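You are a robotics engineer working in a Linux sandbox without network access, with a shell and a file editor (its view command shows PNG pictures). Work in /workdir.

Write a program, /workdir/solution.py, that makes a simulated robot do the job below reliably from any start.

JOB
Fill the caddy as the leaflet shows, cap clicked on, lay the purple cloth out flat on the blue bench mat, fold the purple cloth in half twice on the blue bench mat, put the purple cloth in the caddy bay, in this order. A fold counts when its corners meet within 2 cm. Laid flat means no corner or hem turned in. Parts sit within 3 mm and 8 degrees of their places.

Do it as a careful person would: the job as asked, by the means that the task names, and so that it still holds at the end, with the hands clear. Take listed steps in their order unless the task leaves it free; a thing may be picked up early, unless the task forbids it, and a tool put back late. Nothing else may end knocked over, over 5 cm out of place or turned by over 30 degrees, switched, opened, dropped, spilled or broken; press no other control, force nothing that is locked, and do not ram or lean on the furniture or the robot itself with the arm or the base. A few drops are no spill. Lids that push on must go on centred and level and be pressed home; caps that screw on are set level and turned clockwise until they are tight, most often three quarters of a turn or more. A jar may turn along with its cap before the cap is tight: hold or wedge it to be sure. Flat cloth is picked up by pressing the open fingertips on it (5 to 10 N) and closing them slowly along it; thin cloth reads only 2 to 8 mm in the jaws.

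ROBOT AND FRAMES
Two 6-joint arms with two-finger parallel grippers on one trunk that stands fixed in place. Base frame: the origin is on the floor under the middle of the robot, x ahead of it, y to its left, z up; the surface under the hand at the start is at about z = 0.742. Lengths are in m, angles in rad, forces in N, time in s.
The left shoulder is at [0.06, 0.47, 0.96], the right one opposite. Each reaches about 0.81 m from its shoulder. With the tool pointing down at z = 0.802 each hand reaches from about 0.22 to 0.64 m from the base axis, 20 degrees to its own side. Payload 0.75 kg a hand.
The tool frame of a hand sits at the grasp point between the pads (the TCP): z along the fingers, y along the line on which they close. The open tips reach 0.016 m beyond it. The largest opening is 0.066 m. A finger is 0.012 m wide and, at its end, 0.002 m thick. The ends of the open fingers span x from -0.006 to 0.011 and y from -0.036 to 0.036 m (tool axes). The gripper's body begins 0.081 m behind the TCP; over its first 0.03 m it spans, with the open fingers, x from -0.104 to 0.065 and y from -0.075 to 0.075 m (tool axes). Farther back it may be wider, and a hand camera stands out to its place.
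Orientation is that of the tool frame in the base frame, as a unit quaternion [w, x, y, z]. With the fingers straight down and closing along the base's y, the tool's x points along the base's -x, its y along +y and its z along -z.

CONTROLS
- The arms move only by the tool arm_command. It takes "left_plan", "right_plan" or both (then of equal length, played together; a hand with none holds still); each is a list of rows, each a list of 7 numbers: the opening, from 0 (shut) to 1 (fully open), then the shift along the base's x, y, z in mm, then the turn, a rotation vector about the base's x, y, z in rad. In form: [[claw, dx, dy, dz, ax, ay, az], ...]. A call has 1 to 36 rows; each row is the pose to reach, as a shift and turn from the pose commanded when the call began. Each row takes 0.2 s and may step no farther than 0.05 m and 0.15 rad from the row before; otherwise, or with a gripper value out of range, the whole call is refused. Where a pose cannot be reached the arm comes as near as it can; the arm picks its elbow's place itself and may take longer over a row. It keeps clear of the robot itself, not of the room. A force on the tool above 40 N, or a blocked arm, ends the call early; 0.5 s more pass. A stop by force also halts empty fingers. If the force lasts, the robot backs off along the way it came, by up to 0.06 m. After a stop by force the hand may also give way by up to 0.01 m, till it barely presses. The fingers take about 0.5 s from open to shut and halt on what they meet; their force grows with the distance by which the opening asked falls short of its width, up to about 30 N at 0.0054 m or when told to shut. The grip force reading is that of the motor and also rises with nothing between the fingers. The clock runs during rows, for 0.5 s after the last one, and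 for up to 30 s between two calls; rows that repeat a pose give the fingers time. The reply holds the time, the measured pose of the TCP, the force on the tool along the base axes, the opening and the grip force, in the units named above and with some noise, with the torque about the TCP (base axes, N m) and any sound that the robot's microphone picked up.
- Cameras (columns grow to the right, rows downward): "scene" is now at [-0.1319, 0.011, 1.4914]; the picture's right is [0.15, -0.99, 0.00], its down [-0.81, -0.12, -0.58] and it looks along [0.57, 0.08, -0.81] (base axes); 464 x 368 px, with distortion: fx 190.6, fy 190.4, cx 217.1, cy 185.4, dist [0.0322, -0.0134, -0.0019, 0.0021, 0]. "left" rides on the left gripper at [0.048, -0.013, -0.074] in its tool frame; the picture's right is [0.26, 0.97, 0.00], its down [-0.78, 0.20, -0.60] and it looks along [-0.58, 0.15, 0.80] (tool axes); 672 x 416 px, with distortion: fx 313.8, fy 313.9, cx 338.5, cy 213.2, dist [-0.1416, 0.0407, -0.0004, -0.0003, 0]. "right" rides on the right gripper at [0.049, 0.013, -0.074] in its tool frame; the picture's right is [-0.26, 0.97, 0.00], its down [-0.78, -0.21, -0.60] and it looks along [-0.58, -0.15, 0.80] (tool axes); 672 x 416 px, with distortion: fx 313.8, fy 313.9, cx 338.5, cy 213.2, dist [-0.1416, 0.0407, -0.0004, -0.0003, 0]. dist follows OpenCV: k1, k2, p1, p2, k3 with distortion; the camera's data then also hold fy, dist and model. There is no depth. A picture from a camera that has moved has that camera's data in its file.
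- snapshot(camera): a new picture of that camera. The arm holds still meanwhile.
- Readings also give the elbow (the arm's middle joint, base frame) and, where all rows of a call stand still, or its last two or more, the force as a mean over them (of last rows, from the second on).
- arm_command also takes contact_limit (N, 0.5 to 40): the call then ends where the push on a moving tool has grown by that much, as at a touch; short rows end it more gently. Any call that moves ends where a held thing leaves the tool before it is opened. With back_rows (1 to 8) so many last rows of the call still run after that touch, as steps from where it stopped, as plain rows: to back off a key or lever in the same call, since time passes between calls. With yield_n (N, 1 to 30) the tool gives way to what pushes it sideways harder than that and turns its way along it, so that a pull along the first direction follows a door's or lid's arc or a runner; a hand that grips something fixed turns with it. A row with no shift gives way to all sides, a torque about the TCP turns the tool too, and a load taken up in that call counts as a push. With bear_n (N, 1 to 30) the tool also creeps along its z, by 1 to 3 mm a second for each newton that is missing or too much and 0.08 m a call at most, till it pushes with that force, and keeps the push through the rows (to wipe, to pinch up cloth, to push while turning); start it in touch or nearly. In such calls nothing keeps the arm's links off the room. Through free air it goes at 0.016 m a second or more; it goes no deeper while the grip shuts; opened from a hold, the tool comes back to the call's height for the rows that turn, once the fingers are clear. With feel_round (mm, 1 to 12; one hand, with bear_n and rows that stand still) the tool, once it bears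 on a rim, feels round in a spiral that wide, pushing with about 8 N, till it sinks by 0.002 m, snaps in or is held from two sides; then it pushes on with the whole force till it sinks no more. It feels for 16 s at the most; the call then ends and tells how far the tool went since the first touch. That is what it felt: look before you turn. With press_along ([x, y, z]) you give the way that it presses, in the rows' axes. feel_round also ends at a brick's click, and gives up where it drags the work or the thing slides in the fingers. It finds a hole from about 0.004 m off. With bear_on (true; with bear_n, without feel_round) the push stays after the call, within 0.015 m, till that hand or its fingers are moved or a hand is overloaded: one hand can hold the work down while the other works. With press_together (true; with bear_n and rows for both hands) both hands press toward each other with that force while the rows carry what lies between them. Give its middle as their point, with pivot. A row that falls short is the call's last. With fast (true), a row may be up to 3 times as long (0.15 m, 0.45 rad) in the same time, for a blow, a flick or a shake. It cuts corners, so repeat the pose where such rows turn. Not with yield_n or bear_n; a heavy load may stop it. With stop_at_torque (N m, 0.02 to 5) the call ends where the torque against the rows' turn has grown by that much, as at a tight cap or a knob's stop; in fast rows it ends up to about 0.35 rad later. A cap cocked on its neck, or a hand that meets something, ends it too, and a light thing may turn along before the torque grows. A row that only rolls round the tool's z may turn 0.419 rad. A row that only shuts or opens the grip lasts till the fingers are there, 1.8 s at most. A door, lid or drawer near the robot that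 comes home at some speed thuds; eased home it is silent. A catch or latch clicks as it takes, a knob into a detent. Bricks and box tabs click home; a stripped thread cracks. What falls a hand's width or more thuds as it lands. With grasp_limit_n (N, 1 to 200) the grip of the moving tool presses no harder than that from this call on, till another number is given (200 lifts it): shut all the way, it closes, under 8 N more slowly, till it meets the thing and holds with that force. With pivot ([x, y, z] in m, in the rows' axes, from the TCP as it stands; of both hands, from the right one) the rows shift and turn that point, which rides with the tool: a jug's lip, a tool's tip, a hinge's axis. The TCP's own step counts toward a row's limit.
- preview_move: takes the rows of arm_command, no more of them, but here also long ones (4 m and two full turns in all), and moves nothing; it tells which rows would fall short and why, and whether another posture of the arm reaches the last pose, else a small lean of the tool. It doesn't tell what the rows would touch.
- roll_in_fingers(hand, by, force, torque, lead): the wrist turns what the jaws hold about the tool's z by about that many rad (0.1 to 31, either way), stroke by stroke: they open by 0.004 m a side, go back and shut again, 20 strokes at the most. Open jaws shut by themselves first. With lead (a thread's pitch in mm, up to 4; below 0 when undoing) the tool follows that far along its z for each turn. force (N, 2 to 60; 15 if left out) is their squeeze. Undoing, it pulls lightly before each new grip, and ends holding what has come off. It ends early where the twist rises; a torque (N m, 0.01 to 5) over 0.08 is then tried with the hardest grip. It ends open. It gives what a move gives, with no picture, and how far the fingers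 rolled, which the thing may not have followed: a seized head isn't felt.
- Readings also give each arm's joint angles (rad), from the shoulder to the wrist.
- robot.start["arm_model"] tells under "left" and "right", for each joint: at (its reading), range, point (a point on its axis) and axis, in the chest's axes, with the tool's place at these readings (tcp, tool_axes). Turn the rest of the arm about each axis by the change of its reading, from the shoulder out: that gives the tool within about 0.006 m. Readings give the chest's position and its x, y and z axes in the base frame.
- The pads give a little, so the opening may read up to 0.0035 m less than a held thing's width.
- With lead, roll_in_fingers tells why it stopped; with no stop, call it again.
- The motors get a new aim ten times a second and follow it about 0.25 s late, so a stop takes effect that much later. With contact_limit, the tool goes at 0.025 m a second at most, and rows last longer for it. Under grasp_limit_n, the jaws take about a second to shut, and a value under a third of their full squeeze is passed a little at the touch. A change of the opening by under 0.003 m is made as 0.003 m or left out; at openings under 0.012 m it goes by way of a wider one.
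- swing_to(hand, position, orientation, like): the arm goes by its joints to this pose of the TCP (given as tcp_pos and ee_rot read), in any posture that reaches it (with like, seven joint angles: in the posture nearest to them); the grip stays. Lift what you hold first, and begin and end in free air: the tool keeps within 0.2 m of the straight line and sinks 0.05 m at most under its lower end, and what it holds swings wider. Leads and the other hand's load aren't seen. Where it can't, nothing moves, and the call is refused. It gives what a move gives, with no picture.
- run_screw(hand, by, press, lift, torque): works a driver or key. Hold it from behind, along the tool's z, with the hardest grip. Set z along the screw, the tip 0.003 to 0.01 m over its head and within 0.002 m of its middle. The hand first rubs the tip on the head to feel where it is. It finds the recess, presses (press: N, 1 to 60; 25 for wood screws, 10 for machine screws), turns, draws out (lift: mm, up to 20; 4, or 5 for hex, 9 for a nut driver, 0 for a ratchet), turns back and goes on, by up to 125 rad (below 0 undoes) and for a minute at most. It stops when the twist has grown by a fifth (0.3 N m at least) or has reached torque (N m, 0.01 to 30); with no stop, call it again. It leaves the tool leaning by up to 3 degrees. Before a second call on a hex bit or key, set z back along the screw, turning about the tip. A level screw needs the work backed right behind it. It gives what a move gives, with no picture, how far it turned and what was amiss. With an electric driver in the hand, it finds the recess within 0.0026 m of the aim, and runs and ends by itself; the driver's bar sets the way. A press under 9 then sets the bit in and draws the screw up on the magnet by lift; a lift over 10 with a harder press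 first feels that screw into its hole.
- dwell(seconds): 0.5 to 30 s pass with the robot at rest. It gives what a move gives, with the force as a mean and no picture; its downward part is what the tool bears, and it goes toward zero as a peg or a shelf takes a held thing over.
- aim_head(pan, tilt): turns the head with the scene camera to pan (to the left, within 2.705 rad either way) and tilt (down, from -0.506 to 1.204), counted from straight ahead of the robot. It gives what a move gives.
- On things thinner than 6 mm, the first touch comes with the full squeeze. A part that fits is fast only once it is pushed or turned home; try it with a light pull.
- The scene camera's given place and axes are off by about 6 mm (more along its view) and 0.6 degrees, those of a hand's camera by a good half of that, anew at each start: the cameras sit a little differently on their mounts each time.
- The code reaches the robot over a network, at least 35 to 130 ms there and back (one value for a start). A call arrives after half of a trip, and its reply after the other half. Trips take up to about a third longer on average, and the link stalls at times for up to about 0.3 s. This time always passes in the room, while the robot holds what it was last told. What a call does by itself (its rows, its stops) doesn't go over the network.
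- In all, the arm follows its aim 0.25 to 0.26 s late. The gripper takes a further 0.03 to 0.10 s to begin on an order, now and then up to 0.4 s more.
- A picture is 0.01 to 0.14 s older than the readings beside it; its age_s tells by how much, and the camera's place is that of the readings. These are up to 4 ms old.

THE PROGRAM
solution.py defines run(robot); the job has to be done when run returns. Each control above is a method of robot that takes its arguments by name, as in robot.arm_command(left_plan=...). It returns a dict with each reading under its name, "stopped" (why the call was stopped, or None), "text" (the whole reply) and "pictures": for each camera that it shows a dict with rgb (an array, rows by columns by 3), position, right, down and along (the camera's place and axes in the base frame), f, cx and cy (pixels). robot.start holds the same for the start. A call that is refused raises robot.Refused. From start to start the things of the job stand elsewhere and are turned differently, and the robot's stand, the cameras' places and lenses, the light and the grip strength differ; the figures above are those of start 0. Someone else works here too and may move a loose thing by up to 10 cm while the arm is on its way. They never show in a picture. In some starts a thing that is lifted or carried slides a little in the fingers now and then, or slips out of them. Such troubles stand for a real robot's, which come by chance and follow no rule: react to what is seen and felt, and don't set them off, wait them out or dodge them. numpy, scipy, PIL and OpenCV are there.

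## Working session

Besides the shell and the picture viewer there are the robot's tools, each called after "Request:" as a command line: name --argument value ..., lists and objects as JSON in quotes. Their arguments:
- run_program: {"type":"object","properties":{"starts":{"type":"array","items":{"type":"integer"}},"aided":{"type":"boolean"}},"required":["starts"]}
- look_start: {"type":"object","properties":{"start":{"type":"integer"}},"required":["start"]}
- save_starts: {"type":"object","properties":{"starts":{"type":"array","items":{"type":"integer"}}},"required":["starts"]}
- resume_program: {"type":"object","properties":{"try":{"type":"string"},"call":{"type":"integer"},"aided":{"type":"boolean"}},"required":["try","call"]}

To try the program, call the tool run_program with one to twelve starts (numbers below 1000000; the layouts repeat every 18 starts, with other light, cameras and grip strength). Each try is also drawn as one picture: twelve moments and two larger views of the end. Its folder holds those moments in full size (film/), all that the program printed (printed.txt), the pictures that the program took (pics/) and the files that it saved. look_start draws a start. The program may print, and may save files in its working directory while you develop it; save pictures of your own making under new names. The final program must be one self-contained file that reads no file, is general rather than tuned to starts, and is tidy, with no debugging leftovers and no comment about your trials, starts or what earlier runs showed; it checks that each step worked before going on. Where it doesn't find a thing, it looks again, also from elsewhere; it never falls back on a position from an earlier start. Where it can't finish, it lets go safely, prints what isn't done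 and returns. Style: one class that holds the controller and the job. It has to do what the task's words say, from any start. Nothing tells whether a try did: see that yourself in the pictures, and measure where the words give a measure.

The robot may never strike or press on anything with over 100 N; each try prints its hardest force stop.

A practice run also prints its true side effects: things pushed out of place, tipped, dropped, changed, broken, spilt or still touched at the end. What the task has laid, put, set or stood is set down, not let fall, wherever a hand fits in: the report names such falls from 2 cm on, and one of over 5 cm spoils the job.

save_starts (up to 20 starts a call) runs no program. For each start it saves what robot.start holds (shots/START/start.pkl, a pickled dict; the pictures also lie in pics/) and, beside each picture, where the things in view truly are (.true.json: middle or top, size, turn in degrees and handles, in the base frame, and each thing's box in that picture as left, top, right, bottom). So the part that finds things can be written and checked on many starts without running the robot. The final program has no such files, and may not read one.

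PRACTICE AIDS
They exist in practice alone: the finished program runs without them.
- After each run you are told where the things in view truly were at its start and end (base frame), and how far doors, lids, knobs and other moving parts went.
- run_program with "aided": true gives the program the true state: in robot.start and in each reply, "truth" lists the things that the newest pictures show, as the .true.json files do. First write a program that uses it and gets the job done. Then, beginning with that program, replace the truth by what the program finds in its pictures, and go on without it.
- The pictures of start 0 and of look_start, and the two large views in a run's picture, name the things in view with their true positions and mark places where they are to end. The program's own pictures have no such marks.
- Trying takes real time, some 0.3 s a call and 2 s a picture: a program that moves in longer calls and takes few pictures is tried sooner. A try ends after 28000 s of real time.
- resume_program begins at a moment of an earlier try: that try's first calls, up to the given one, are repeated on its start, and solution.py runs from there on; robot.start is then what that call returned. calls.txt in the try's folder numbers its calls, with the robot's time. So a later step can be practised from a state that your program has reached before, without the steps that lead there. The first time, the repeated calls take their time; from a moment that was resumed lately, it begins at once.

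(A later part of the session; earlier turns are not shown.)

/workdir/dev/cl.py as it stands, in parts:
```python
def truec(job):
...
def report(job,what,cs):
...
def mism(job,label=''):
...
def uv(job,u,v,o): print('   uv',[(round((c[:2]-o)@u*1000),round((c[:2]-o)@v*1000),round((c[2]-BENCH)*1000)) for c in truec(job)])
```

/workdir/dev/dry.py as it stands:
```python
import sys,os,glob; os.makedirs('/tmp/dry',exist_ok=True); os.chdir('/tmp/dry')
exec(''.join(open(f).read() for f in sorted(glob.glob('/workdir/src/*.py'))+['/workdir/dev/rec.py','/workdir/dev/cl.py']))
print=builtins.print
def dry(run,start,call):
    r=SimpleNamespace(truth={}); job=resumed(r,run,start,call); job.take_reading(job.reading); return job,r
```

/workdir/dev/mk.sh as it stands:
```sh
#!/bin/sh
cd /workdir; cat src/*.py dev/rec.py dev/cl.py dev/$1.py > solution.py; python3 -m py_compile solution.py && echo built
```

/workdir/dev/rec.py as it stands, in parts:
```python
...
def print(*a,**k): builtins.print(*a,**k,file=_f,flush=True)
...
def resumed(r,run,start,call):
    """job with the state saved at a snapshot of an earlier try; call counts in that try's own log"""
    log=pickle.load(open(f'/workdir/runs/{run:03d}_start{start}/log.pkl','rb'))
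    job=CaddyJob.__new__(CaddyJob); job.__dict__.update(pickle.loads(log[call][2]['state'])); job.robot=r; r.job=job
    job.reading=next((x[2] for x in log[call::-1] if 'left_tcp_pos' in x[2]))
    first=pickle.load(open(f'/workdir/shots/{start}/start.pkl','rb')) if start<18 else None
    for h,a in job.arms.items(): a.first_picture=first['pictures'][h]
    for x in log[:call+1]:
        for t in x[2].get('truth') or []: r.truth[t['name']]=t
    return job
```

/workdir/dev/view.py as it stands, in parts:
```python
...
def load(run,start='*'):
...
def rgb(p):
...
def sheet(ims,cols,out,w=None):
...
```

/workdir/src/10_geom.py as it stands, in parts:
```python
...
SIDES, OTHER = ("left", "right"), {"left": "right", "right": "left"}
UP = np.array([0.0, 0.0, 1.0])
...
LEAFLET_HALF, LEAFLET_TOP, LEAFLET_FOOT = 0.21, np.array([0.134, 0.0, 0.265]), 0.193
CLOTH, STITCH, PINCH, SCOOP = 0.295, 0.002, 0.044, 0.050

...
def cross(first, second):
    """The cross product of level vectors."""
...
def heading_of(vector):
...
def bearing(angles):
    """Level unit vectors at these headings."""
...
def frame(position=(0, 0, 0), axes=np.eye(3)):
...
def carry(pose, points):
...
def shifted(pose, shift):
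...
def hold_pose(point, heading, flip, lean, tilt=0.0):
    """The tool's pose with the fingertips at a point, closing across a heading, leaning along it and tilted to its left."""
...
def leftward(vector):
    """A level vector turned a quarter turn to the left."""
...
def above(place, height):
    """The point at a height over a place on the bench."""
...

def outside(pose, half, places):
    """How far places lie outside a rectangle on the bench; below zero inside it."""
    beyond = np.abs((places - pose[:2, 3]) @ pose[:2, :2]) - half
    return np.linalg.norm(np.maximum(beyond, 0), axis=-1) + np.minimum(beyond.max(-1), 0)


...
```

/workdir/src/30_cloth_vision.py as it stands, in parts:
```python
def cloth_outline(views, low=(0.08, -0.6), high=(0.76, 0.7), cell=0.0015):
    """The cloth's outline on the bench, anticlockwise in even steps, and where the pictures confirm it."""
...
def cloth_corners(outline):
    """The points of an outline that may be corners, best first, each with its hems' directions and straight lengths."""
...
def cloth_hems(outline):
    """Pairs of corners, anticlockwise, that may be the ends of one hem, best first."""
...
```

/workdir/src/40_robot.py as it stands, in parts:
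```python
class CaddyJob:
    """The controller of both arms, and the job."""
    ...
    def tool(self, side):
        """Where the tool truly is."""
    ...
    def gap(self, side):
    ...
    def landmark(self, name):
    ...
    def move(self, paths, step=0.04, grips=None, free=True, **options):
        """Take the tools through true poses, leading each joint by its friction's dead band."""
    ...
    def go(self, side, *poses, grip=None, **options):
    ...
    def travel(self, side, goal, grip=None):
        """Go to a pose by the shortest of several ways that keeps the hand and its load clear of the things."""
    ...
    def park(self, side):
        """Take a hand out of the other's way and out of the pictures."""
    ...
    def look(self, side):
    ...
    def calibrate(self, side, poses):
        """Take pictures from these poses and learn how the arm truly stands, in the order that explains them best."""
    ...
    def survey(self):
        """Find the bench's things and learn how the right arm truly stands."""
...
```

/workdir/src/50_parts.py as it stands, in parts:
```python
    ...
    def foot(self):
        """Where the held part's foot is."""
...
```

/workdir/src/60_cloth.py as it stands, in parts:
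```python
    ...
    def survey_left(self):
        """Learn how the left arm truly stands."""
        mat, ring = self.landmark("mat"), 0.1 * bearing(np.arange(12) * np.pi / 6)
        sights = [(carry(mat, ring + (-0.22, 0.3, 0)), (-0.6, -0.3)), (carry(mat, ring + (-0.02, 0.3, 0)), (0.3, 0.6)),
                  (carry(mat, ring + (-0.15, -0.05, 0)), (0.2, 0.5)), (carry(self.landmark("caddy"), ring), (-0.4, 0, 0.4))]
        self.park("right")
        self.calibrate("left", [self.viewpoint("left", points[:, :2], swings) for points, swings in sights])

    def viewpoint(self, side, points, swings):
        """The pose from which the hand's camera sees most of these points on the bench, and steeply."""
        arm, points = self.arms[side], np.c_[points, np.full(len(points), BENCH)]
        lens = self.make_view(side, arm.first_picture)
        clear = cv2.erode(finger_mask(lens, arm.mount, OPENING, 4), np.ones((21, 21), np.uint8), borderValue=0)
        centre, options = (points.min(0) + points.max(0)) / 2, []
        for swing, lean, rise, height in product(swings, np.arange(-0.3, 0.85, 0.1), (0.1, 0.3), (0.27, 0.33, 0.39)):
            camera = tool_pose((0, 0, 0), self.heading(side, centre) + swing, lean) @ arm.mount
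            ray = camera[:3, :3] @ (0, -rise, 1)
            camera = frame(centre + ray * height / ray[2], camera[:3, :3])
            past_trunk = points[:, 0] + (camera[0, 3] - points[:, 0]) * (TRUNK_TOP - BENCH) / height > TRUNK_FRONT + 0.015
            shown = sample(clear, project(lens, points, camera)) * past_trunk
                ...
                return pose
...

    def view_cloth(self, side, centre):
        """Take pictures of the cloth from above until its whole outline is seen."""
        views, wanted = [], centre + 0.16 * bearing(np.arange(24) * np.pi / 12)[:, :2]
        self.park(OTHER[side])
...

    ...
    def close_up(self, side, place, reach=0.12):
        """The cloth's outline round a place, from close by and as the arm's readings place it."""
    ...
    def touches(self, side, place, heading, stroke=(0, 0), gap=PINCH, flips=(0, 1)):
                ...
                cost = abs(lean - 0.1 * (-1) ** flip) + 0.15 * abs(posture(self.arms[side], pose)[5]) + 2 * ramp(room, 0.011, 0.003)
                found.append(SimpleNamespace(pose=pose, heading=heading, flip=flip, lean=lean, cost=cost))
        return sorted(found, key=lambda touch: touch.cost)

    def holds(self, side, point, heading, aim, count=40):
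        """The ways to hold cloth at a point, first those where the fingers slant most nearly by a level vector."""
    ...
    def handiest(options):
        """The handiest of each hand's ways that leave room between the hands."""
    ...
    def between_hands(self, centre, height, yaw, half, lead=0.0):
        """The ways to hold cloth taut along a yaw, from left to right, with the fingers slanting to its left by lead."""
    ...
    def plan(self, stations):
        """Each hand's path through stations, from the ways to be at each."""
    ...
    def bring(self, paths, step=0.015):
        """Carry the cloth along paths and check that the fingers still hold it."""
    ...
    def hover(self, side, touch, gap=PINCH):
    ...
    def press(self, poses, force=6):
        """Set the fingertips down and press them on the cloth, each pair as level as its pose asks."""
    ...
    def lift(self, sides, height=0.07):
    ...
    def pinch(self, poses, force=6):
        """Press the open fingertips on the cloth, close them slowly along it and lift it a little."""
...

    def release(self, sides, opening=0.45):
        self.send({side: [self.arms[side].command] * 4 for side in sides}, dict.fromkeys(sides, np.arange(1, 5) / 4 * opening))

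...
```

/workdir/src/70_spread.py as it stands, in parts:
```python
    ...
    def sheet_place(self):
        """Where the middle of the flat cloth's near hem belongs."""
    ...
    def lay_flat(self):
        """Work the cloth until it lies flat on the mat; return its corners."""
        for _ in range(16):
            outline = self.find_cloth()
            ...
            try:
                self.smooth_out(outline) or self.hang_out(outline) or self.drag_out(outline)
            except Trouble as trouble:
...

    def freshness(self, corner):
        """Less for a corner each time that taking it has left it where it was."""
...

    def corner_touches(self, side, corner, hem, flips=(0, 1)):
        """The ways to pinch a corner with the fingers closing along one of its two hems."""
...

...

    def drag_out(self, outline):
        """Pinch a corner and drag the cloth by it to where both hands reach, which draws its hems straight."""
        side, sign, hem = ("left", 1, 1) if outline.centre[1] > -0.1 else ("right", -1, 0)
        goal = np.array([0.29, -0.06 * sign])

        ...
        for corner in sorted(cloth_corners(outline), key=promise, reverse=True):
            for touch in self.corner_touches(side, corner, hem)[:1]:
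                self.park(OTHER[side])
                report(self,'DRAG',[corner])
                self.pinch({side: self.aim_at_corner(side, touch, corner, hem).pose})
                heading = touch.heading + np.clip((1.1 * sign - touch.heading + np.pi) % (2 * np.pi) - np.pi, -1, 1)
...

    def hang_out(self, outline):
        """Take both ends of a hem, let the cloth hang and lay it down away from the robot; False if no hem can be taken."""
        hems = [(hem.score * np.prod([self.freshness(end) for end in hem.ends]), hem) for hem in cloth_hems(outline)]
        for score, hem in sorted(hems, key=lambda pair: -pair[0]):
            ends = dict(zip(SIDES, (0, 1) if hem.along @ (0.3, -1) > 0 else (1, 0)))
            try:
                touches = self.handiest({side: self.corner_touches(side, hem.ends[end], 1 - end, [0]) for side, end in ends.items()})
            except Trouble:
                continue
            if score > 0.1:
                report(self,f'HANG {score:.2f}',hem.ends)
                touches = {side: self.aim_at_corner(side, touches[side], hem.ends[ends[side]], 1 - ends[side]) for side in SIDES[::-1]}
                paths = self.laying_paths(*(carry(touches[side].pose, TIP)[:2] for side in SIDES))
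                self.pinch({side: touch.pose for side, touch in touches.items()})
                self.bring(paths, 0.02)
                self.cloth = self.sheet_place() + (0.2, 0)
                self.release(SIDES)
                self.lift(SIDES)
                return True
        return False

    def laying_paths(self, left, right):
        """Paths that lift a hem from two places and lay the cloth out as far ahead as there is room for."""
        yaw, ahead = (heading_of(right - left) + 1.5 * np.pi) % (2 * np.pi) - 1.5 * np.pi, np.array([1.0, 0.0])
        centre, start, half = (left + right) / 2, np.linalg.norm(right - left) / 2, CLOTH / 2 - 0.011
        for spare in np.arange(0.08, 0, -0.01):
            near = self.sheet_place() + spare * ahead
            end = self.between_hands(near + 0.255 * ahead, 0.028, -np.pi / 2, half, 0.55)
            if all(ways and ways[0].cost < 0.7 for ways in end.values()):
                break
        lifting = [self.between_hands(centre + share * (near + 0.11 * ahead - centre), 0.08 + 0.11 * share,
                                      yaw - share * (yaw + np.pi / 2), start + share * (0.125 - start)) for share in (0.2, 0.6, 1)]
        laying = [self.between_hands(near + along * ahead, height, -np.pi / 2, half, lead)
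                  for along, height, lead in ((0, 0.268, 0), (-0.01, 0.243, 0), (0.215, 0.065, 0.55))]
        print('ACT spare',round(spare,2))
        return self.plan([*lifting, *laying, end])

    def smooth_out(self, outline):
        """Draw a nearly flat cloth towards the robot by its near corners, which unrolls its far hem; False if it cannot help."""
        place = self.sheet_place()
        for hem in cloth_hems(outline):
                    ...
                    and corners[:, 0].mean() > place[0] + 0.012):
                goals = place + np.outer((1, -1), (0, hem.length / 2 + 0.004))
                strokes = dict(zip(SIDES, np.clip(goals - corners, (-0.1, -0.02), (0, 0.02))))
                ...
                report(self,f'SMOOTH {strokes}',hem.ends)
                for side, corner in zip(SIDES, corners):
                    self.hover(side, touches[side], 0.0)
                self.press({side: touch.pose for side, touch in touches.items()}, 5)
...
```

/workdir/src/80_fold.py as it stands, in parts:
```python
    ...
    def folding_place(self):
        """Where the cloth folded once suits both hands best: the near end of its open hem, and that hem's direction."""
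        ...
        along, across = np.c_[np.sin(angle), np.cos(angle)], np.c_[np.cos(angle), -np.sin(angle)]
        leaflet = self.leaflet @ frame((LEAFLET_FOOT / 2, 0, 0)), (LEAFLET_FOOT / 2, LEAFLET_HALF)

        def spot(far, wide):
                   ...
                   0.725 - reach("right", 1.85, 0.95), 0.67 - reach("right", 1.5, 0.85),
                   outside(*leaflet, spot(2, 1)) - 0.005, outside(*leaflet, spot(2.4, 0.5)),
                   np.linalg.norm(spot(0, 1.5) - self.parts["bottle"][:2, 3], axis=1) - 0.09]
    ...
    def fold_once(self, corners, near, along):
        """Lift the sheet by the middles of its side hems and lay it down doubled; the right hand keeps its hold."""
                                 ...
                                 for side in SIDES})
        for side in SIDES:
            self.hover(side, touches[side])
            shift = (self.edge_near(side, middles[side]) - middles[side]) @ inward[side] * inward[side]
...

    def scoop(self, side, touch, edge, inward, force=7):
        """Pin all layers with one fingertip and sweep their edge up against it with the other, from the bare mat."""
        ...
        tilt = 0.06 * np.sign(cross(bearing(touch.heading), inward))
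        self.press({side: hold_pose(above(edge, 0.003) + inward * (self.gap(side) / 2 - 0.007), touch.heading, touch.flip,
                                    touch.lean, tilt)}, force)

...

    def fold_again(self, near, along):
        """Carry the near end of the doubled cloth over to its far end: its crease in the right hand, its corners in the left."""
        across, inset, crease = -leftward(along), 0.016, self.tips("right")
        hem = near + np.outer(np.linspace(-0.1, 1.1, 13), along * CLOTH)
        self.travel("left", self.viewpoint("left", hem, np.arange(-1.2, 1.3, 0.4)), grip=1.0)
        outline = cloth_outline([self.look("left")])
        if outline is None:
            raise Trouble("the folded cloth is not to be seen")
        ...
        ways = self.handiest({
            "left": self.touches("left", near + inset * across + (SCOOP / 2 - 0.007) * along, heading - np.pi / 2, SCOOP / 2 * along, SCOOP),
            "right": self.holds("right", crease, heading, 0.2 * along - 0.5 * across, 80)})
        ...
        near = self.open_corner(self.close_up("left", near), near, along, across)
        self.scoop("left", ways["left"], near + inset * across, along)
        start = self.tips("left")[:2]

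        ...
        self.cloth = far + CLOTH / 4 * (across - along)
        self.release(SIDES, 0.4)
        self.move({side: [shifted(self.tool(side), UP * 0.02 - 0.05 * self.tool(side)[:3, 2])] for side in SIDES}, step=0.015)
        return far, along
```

```bash
cd /workdir; sed -i 's/^    job=CaddyJob.__new__(CaddyJob)\(.*\)$/    job=CaddyJob.__new__(CaddyJob)\1/; s#shots/{start}/start.pkl.,.rb.)) if start<18 else None#shots/{start%18}/start.pkl'"'"','"'"'rb'"'"'))#' dev/rec.py; grep -n "first=" dev/rec.py; python3 - <<'E'
p='/workdir/dev/rec.py'; s=open(p).read()
s=s.replace("    for h,a in job.arms.items(): a.first_picture=first['pictures'][h]","    for h,a in job.arms.items(): a.first_picture=a.first_picture if hasattr(a,'first_picture') else first['pictures'][h]")
open(p,'w').write(s)
E
python3 dev/ortho.py 4 65:19:57,59 65:20:58,60 65:23:58,60 65:35:59,61 65:20:75,77 65:20:97,99 65:23:76,78 65:19:105,107;  grep -E "^  #(7[0-9]|8[0-9]) " runs/065_start29/log.txt | grep snap | tr '\n' ' '
```

```text
48:    first=pickle.load(open(f'/workdir/shots/{start%18}/start.pkl','rb'))
  #71 snapshot {'camera': 'left'}   #73 snapshot {'camera': 'left'}   #75 snapshot {'camera': 'right'}   #86 snapshot {'camera': 'left'} 
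```

View /workdir/pics/a.png

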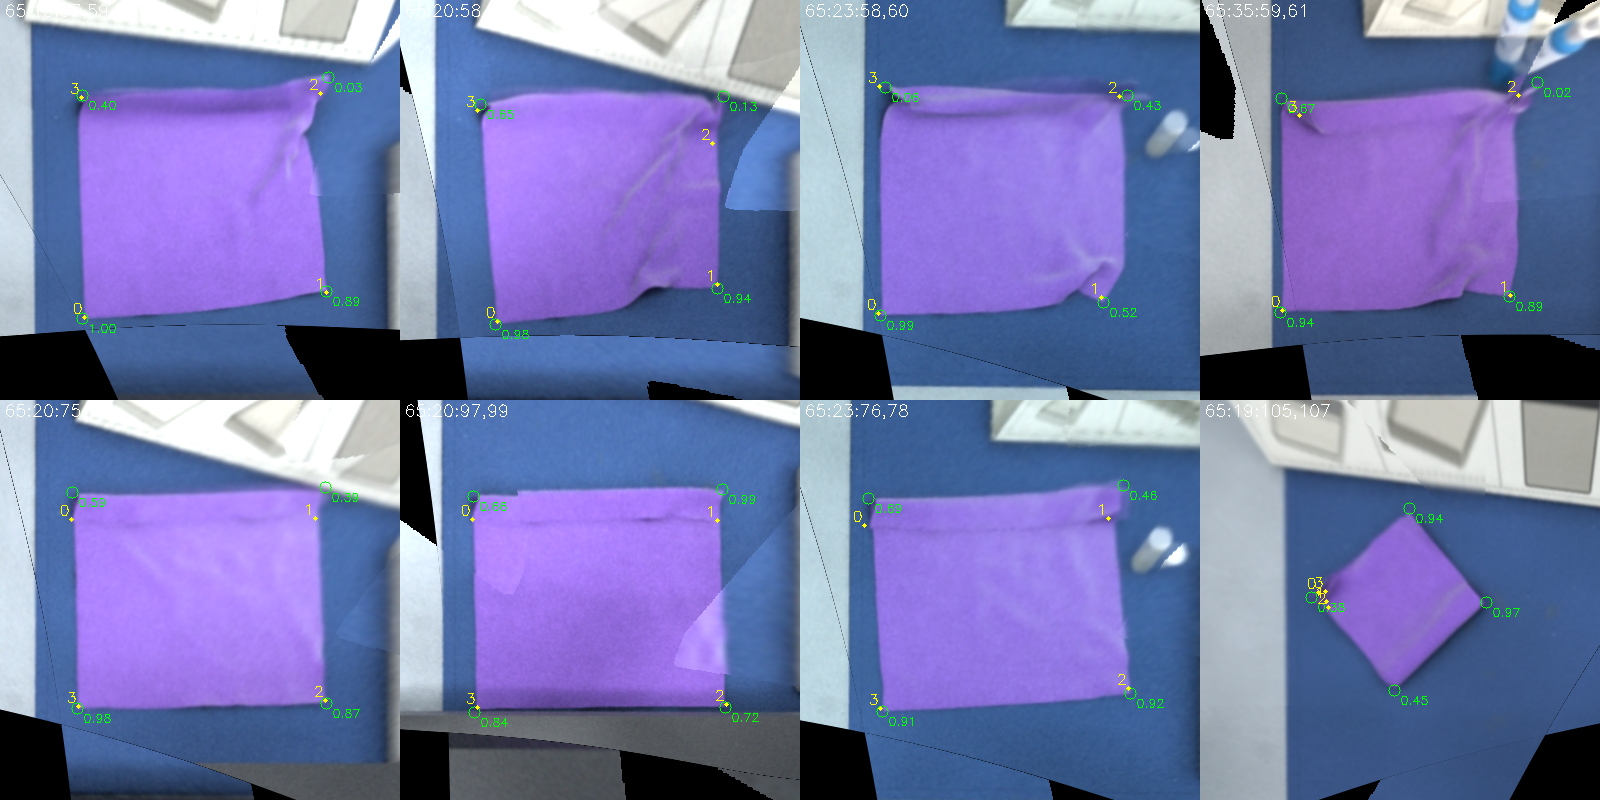

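```bash
cd /workdir; python3 - <<'E'
import sys; sys.path.insert(0,'dev')
from view import *
ims=[]
for s,ks in ((29,[86]),(19,range(84,108))):
    log=load(65,s)
    for k in ks:
        for c,p in log[k][2].get('pictures',{}).items():
            im=cv2.rotate(rgb(p)[:,:,::-1].copy(),cv2.ROTATE_180); cv2.putText(im,f'{s}:{k}{c[0]}',(5,25),0,0.9,(0,255,255),2); ims.append(im)
sheet(ims,3,'pics/a.png',1500)
E
```

```text
(no output)
```

View /workdir/pics/a.png

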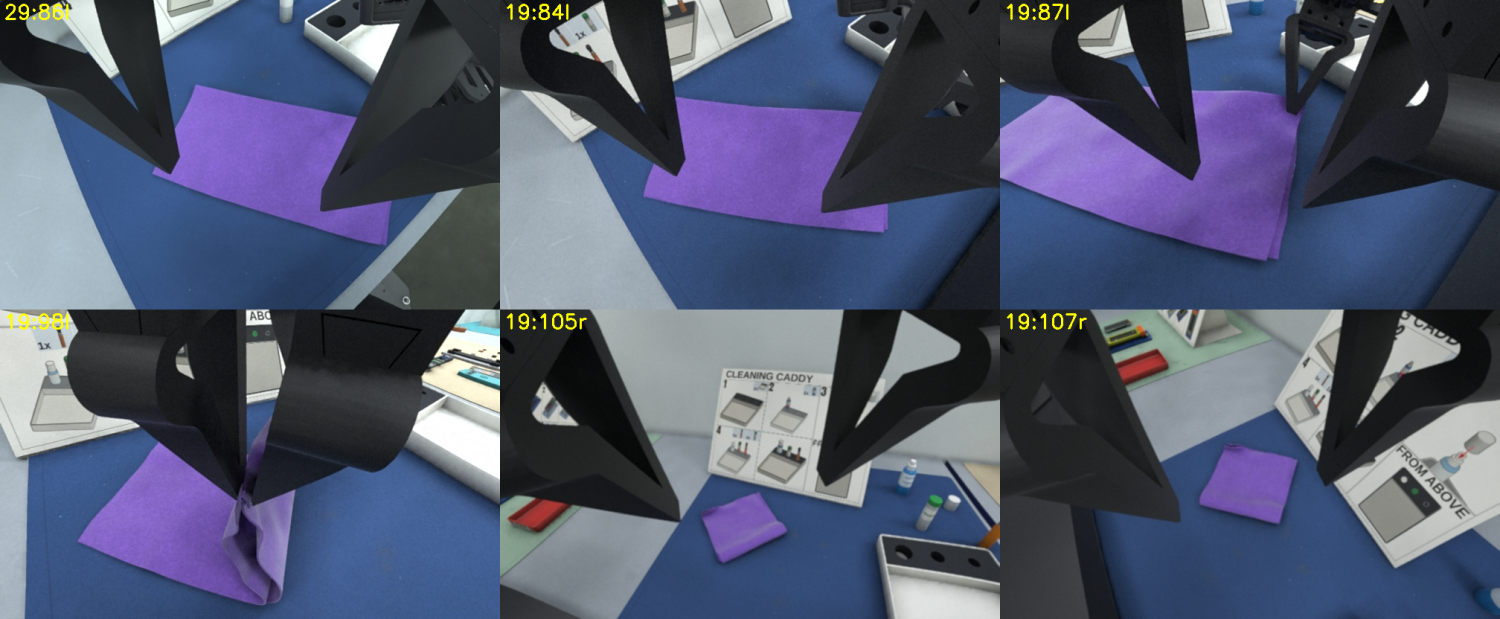

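```bash
cd /workdir; python3 - <<'E'
p='src/80_fold.py'; s=open(p).read()
a=s.index('    def scoop'); b=s.index('    def fold_again')
sc=s[a:b]; s=s[:a]+s[b:]
sc=sc.replace("def scoop(self, side, touch, edge, inward, force=7)","def scoop(self, side, touch, inward, force=7)")
sc=sc.replace('''        self.press({side: hold_pose(above(edge, 0.003) + inward * (self.gap(side) / 2 - 0.007), touch.heading, touch.flip,
                                    touch.lean, tilt)}, force)''','''        self.press({side: hold_pose(above(touch.place, 0.003), touch.heading, touch.flip, touch.lean, tilt)}, force)''')
s=s.replace('''        hem = near + np.outer(np.linspace(-0.1, 1.1, 13), along * CLOTH)
        self.travel("left", self.viewpoint("left", hem, np.arange(-1.2, 1.3, 0.4)), grip=1.0)
        outline = cloth_outline([self.look("left")])
''','''        views, bite = [], SCOOP / 2 - OVERHANG
        for corner in (near + CLOTH * along, near):
            self.travel("left", self.viewpoint("left", ring(corner, 0.06), np.arange(-1.2, 1.3, 0.4)), grip=1.0)
            views.append(self.look("left"))
        outline = cloth_outline(views)
''')
s=s.replace("(SCOOP / 2 - 0.007) * along","bite * along")
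s=s.replace('''        self.scoop("left", ways["left"], near + inset * across, along)
''','''        ways["left"].place = near + inset * across + bite * along
        self.scoop("left", ways["left"], along)
''')
a=s.index('        self.release(SIDES, 0.4)')
s=s[:a]+'''        self.release(SIDES, 0.4)
        self.go("right", shifted(self.tool("right"), UP * 0.03 - 0.05 * self.tool("right")[:3, 2]), step=0.015)
        self.move(self.plan([{"left": self.holds("left", above(far + inset * across + beyond * along, height), heading - np.pi / 2,
                                                 0.1 * across - trail * along)}
                             for beyond, height, trail in ((-0.012, 0.018, 0.35), (0.022, 0.014, 0.1), (0.025, 0.07, 0.1))]), step=0.01)
        return far, along
'''
open(p,'w').write(s)
p='src/60_cloth.py'; s=open(p).read()
s=s.replace("    def release(",sc+"    def release(")
s=s.replace("SimpleNamespace(pose=pose, heading=heading,","SimpleNamespace(pose=pose, place=place, heading=heading,")
s=s.replace("centre + 0.16 * bearing(np.arange(24) * np.pi / 12)[:, :2]","ring(centre, 0.16)")
a=s.index('        mat, ring ='); b=s.index('    def viewpoint')
s=s[:a]+'''        mat = self.landmark("mat")
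        sights = [(carry(mat, (-0.22, 0.3, 0)), (-0.6, -0.3)), (carry(mat, (-0.02, 0.3, 0)), (0.3, 0.6)),
                  (carry(mat, (-0.15, -0.05, 0)), (0.2, 0.5)), (self.landmark("caddy")[:3, 3], (-0.4, 0, 0.4))]
        self.park("right")
        self.calibrate("left", [self.viewpoint("left", ring(point, 0.1), swings) for point, swings in sights])

'''+s[b:]
open(p,'w').write(s)
p='src/10_geom.py'; s=open(p).read()
s=s.replace('''def outside(''','''def ring(centre, radius):
    """Places on the bench all round a centre."""
    return np.asarray(centre)[:2] + radius * bearing(np.arange(24) * np.pi / 12)[:, :2]


def outside(''')
s=s.replace("CLOTH, STITCH, PINCH, SCOOP = 0.295, 0.002, 0.044, 0.050","CLOTH, STITCH = 0.295, 0.002\nPINCH, SCOOP, OVERHANG = 0.044, 0.048, 0.007")
open(p,'w').write(s)

p='src/70_spread.py'; s=open(p).read()
s=s.replace("for _ in range(16):","for attempt in range(1, 19):")
s=s.replace("self.smooth_out(outline) or self.hang_out(outline) or self.drag_out(outline)","self.smooth_out(outline) or (attempt % 7 and self.hang_out(outline)) or self.drag_out(outline)")
a=s.index('    def corner_touches'); b=s.index('    def drag_out')
s=s[:a]+'''    def corner_touches(self, side, corner, hem, bite, flips=(0, 1)):
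        """The ways to take a corner with the fingers closing along one of its hems, their middle a bite from the other."""
        along = corner.hems[hem]
        across = leftward(along) * np.sign(cross(along, corner.inward))
        return self.touches(side, corner.point + bite * along + 0.012 * across, heading_of(across), flips=flips)

    def aim_at_corner(self, side, touch, corner, hem, bite):
        """Go over a corner and correct the touch by a close look."""
        self.spent.append(corner.point)
        self.hover(side, touch)
        for seen in cloth_corners(self.close_up(side, corner.point)):
            if np.linalg.norm(seen.point - corner.point) < 0.022 and seen.inward @ corner.inward > 0.85:
                return min(self.corner_touches(side, seen, hem, bite, [touch.flip]), default=touch,
                           key=lambda other: abs(other.lean - touch.lean))
        return touch

'''+s[b:]
s=s.replace("goal = np.array([0.29, -0.06 * sign])","goal, bite = np.array([0.29, -0.06 * sign]), PINCH / 2 + 0.008")
s=s.replace("self.corner_touches(side, corner, hem)[:1]","self.corner_touches(side, corner, hem, bite)[:1]").replace("self.aim_at_corner(side, touch, corner, hem).pose","self.aim_at_corner(side, touch, corner, hem, bite).pose")
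a=s.index('    def hang_out'); 
s=s[:a]+'''    def hang_out(self, outline):
        """Take both ends of a hem, let the cloth hang and lay it down away from the robot; False if no hem can be taken."""
        spread = outline.area > 0.65 * CLOTH ** 2

        def promise(hem):
            return hem.score * np.prod([self.freshness(end) for end in hem.ends]) * (1 - 0.6 * spread * hem.along[1])
        bite = PINCH / 2 + (-OVERHANG if spread else 0.008)
        for hem in sorted((hem for hem in cloth_hems(outline) if promise(hem) > 0.1), key=promise, reverse=True):
            ends = dict(zip(SIDES, (0, 1) if hem.along @ (0.3, -1) > 0 else (1, 0)))
            try:
                touches = self.handiest({side: self.corner_touches(side, hem.ends[end], 1 - end, bite, [0]) for side, end in ends.items()})
            except Trouble:
                continue
            report(self,f'HANG {promise(hem):.2f}',hem.ends)
            for side in SIDES[::-1]:
                touches[side] = self.aim_at_corner(side, touches[side], hem.ends[ends[side]], 1 - ends[side], bite)
            paths = self.laying_paths(touches["left"].place, touches["right"].place, CLOTH - bite, 0.01 if ends["right"] else -0.03)
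            if spread:
                for side, end in ends.items():
                    self.scoop(side, touches[side], hem.ends[end].hems[1 - end])
            else:
                self.pinch({side: touch.pose for side, touch in touches.items()})
            self.bring(paths, 0.02)
            self.cloth = paths["left"][-1][0, 3] - CLOTH / 2, self.sheet_place()[1]
            self.release(SIDES)
            self.lift(SIDES)
            return True
        return False

    def laying_paths(self, left, right, drop, room):
        """Paths that lift a hem from two places and lay the cloth out, ahead of its place as far as the leaflet leaves room."""
        yaw, ahead = (heading_of(right - left) + 1.5 * np.pi) % (2 * np.pi) - 1.5 * np.pi, np.array([1.0, 0.0])
        centre, start, half = (left + right) / 2, np.linalg.norm(right - left) / 2, CLOTH / 2 - 0.011
        for spare in np.arange(0.08 if self.sheet_place()[0] < 0.24 else 0.04, 0, -0.01):
            near = self.sheet_place() + spare * ahead
            end = self.between_hands(near + (drop - 0.01) * ahead, 0.028, -np.pi / 2, half, 0.55)
            hem = near + np.outer((-0.5, 0, 0.5), (0, CLOTH)) + CLOTH * ahead
            if all(ways and ways[0].cost < 0.7 for ways in end.values()) and self.from_leaflet(hem).min() > room:
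                break
        lifting = [self.between_hands(centre + share * (near + 0.11 * ahead - centre), 0.08 + 0.11 * share,
                                      yaw - share * (yaw + np.pi / 2), start + share * (0.125 - start)) for share in (0.2, 0.6, 1)]
        laying = [self.between_hands(near + along * ahead, height, -np.pi / 2, half, lead)
                  for along, height, lead in ((0, drop + 0.003, 0), (-0.01, drop - 0.022, 0), (drop - 0.05, 0.065, 0.55))]
        print('ACT spare',round(spare,2))
        return self.plan([*lifting, *laying, end])

    def from_leaflet(self, places):
        """How far places lie from the leaflet's foot."""
        return outside(self.leaflet @ frame((LEAFLET_FOOT / 2, 0, 0)), (LEAFLET_FOOT / 2, LEAFLET_HALF), places)

    def smooth_out(self, outline):
        """Draw a nearly flat cloth by near corners too close to be taken, which unrolls its far hem; False if it cannot help."""
        place = self.sheet_place()
        for hem in cloth_hems(outline):
            corners = np.array([end.point for end in hem.ends])
            if (outline.area > 0.65 * CLOTH ** 2 and hem.along[1] < -0.95 and hem.score > 0.4
                    and corners[:, 0].min() < 0.235 and corners[:, 0].mean() > place[0] + 0.015):
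'''+s[s.index("                goals = place + np.outer"):]
s=s.replace("for side, corner in zip(SIDES, corners):\n                    self.hover","for side in SIDES:\n                    self.hover")
open(p,'w').write(s)
p='src/80_fold.py'; s=open(p).read()
s=s.replace('''        leaflet = self.leaflet @ frame((LEAFLET_FOOT / 2, 0, 0)), (LEAFLET_FOOT / 2, LEAFLET_HALF)\n''','').replace("outside(*leaflet, ","self.from_leaflet(")
open(p,'w').write(s)
E
grep "#169" runs/065_start20/log.txt | cut -c1-420
cat > dev/e40.py <<'E'
def folds(job,r,S):
    near,along=job.folding_place(); job.fold_once(S,near,along); far,along=job.fold_again(near,along)
    o=job.view_cloth('left',job.cloth); mism(job,'packet'); uv(job,along,-leftward(along),far)
def main(r):
    job=CaddyJob(r); r.job=job
    job.survey(); job.survey_left()
    S=job.lay_flat(); print('DONE flat',((S-truec(job)[np.argmin(np.linalg.norm(S[:,None]-truec(job)[:,:2],axis=2),1),:2])*1000).round().astype(int).tolist())
    folds(job,r,S)
E
sed -i "s/for attempt in range(1, 19)/for attempt in range(1, 9)/" src/70_spread.py; sed -i "/print('ACT place'/d" src/80_fold.py; dev/mk.sh e40
```

```text
  #169 t=498.3 arm_command l n=18 p=[0.243, -0.006, 0.9884] F=[-1.7, 2.6, 1.1] gap=0.0659 gf=0.2  w=1.5 left hand out of reach, approached as far as the arm can: row 6 (row 6: joint 5 at its end (1 is at the shoulder); short by 0.004 m and 0.122 rad)
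built
```

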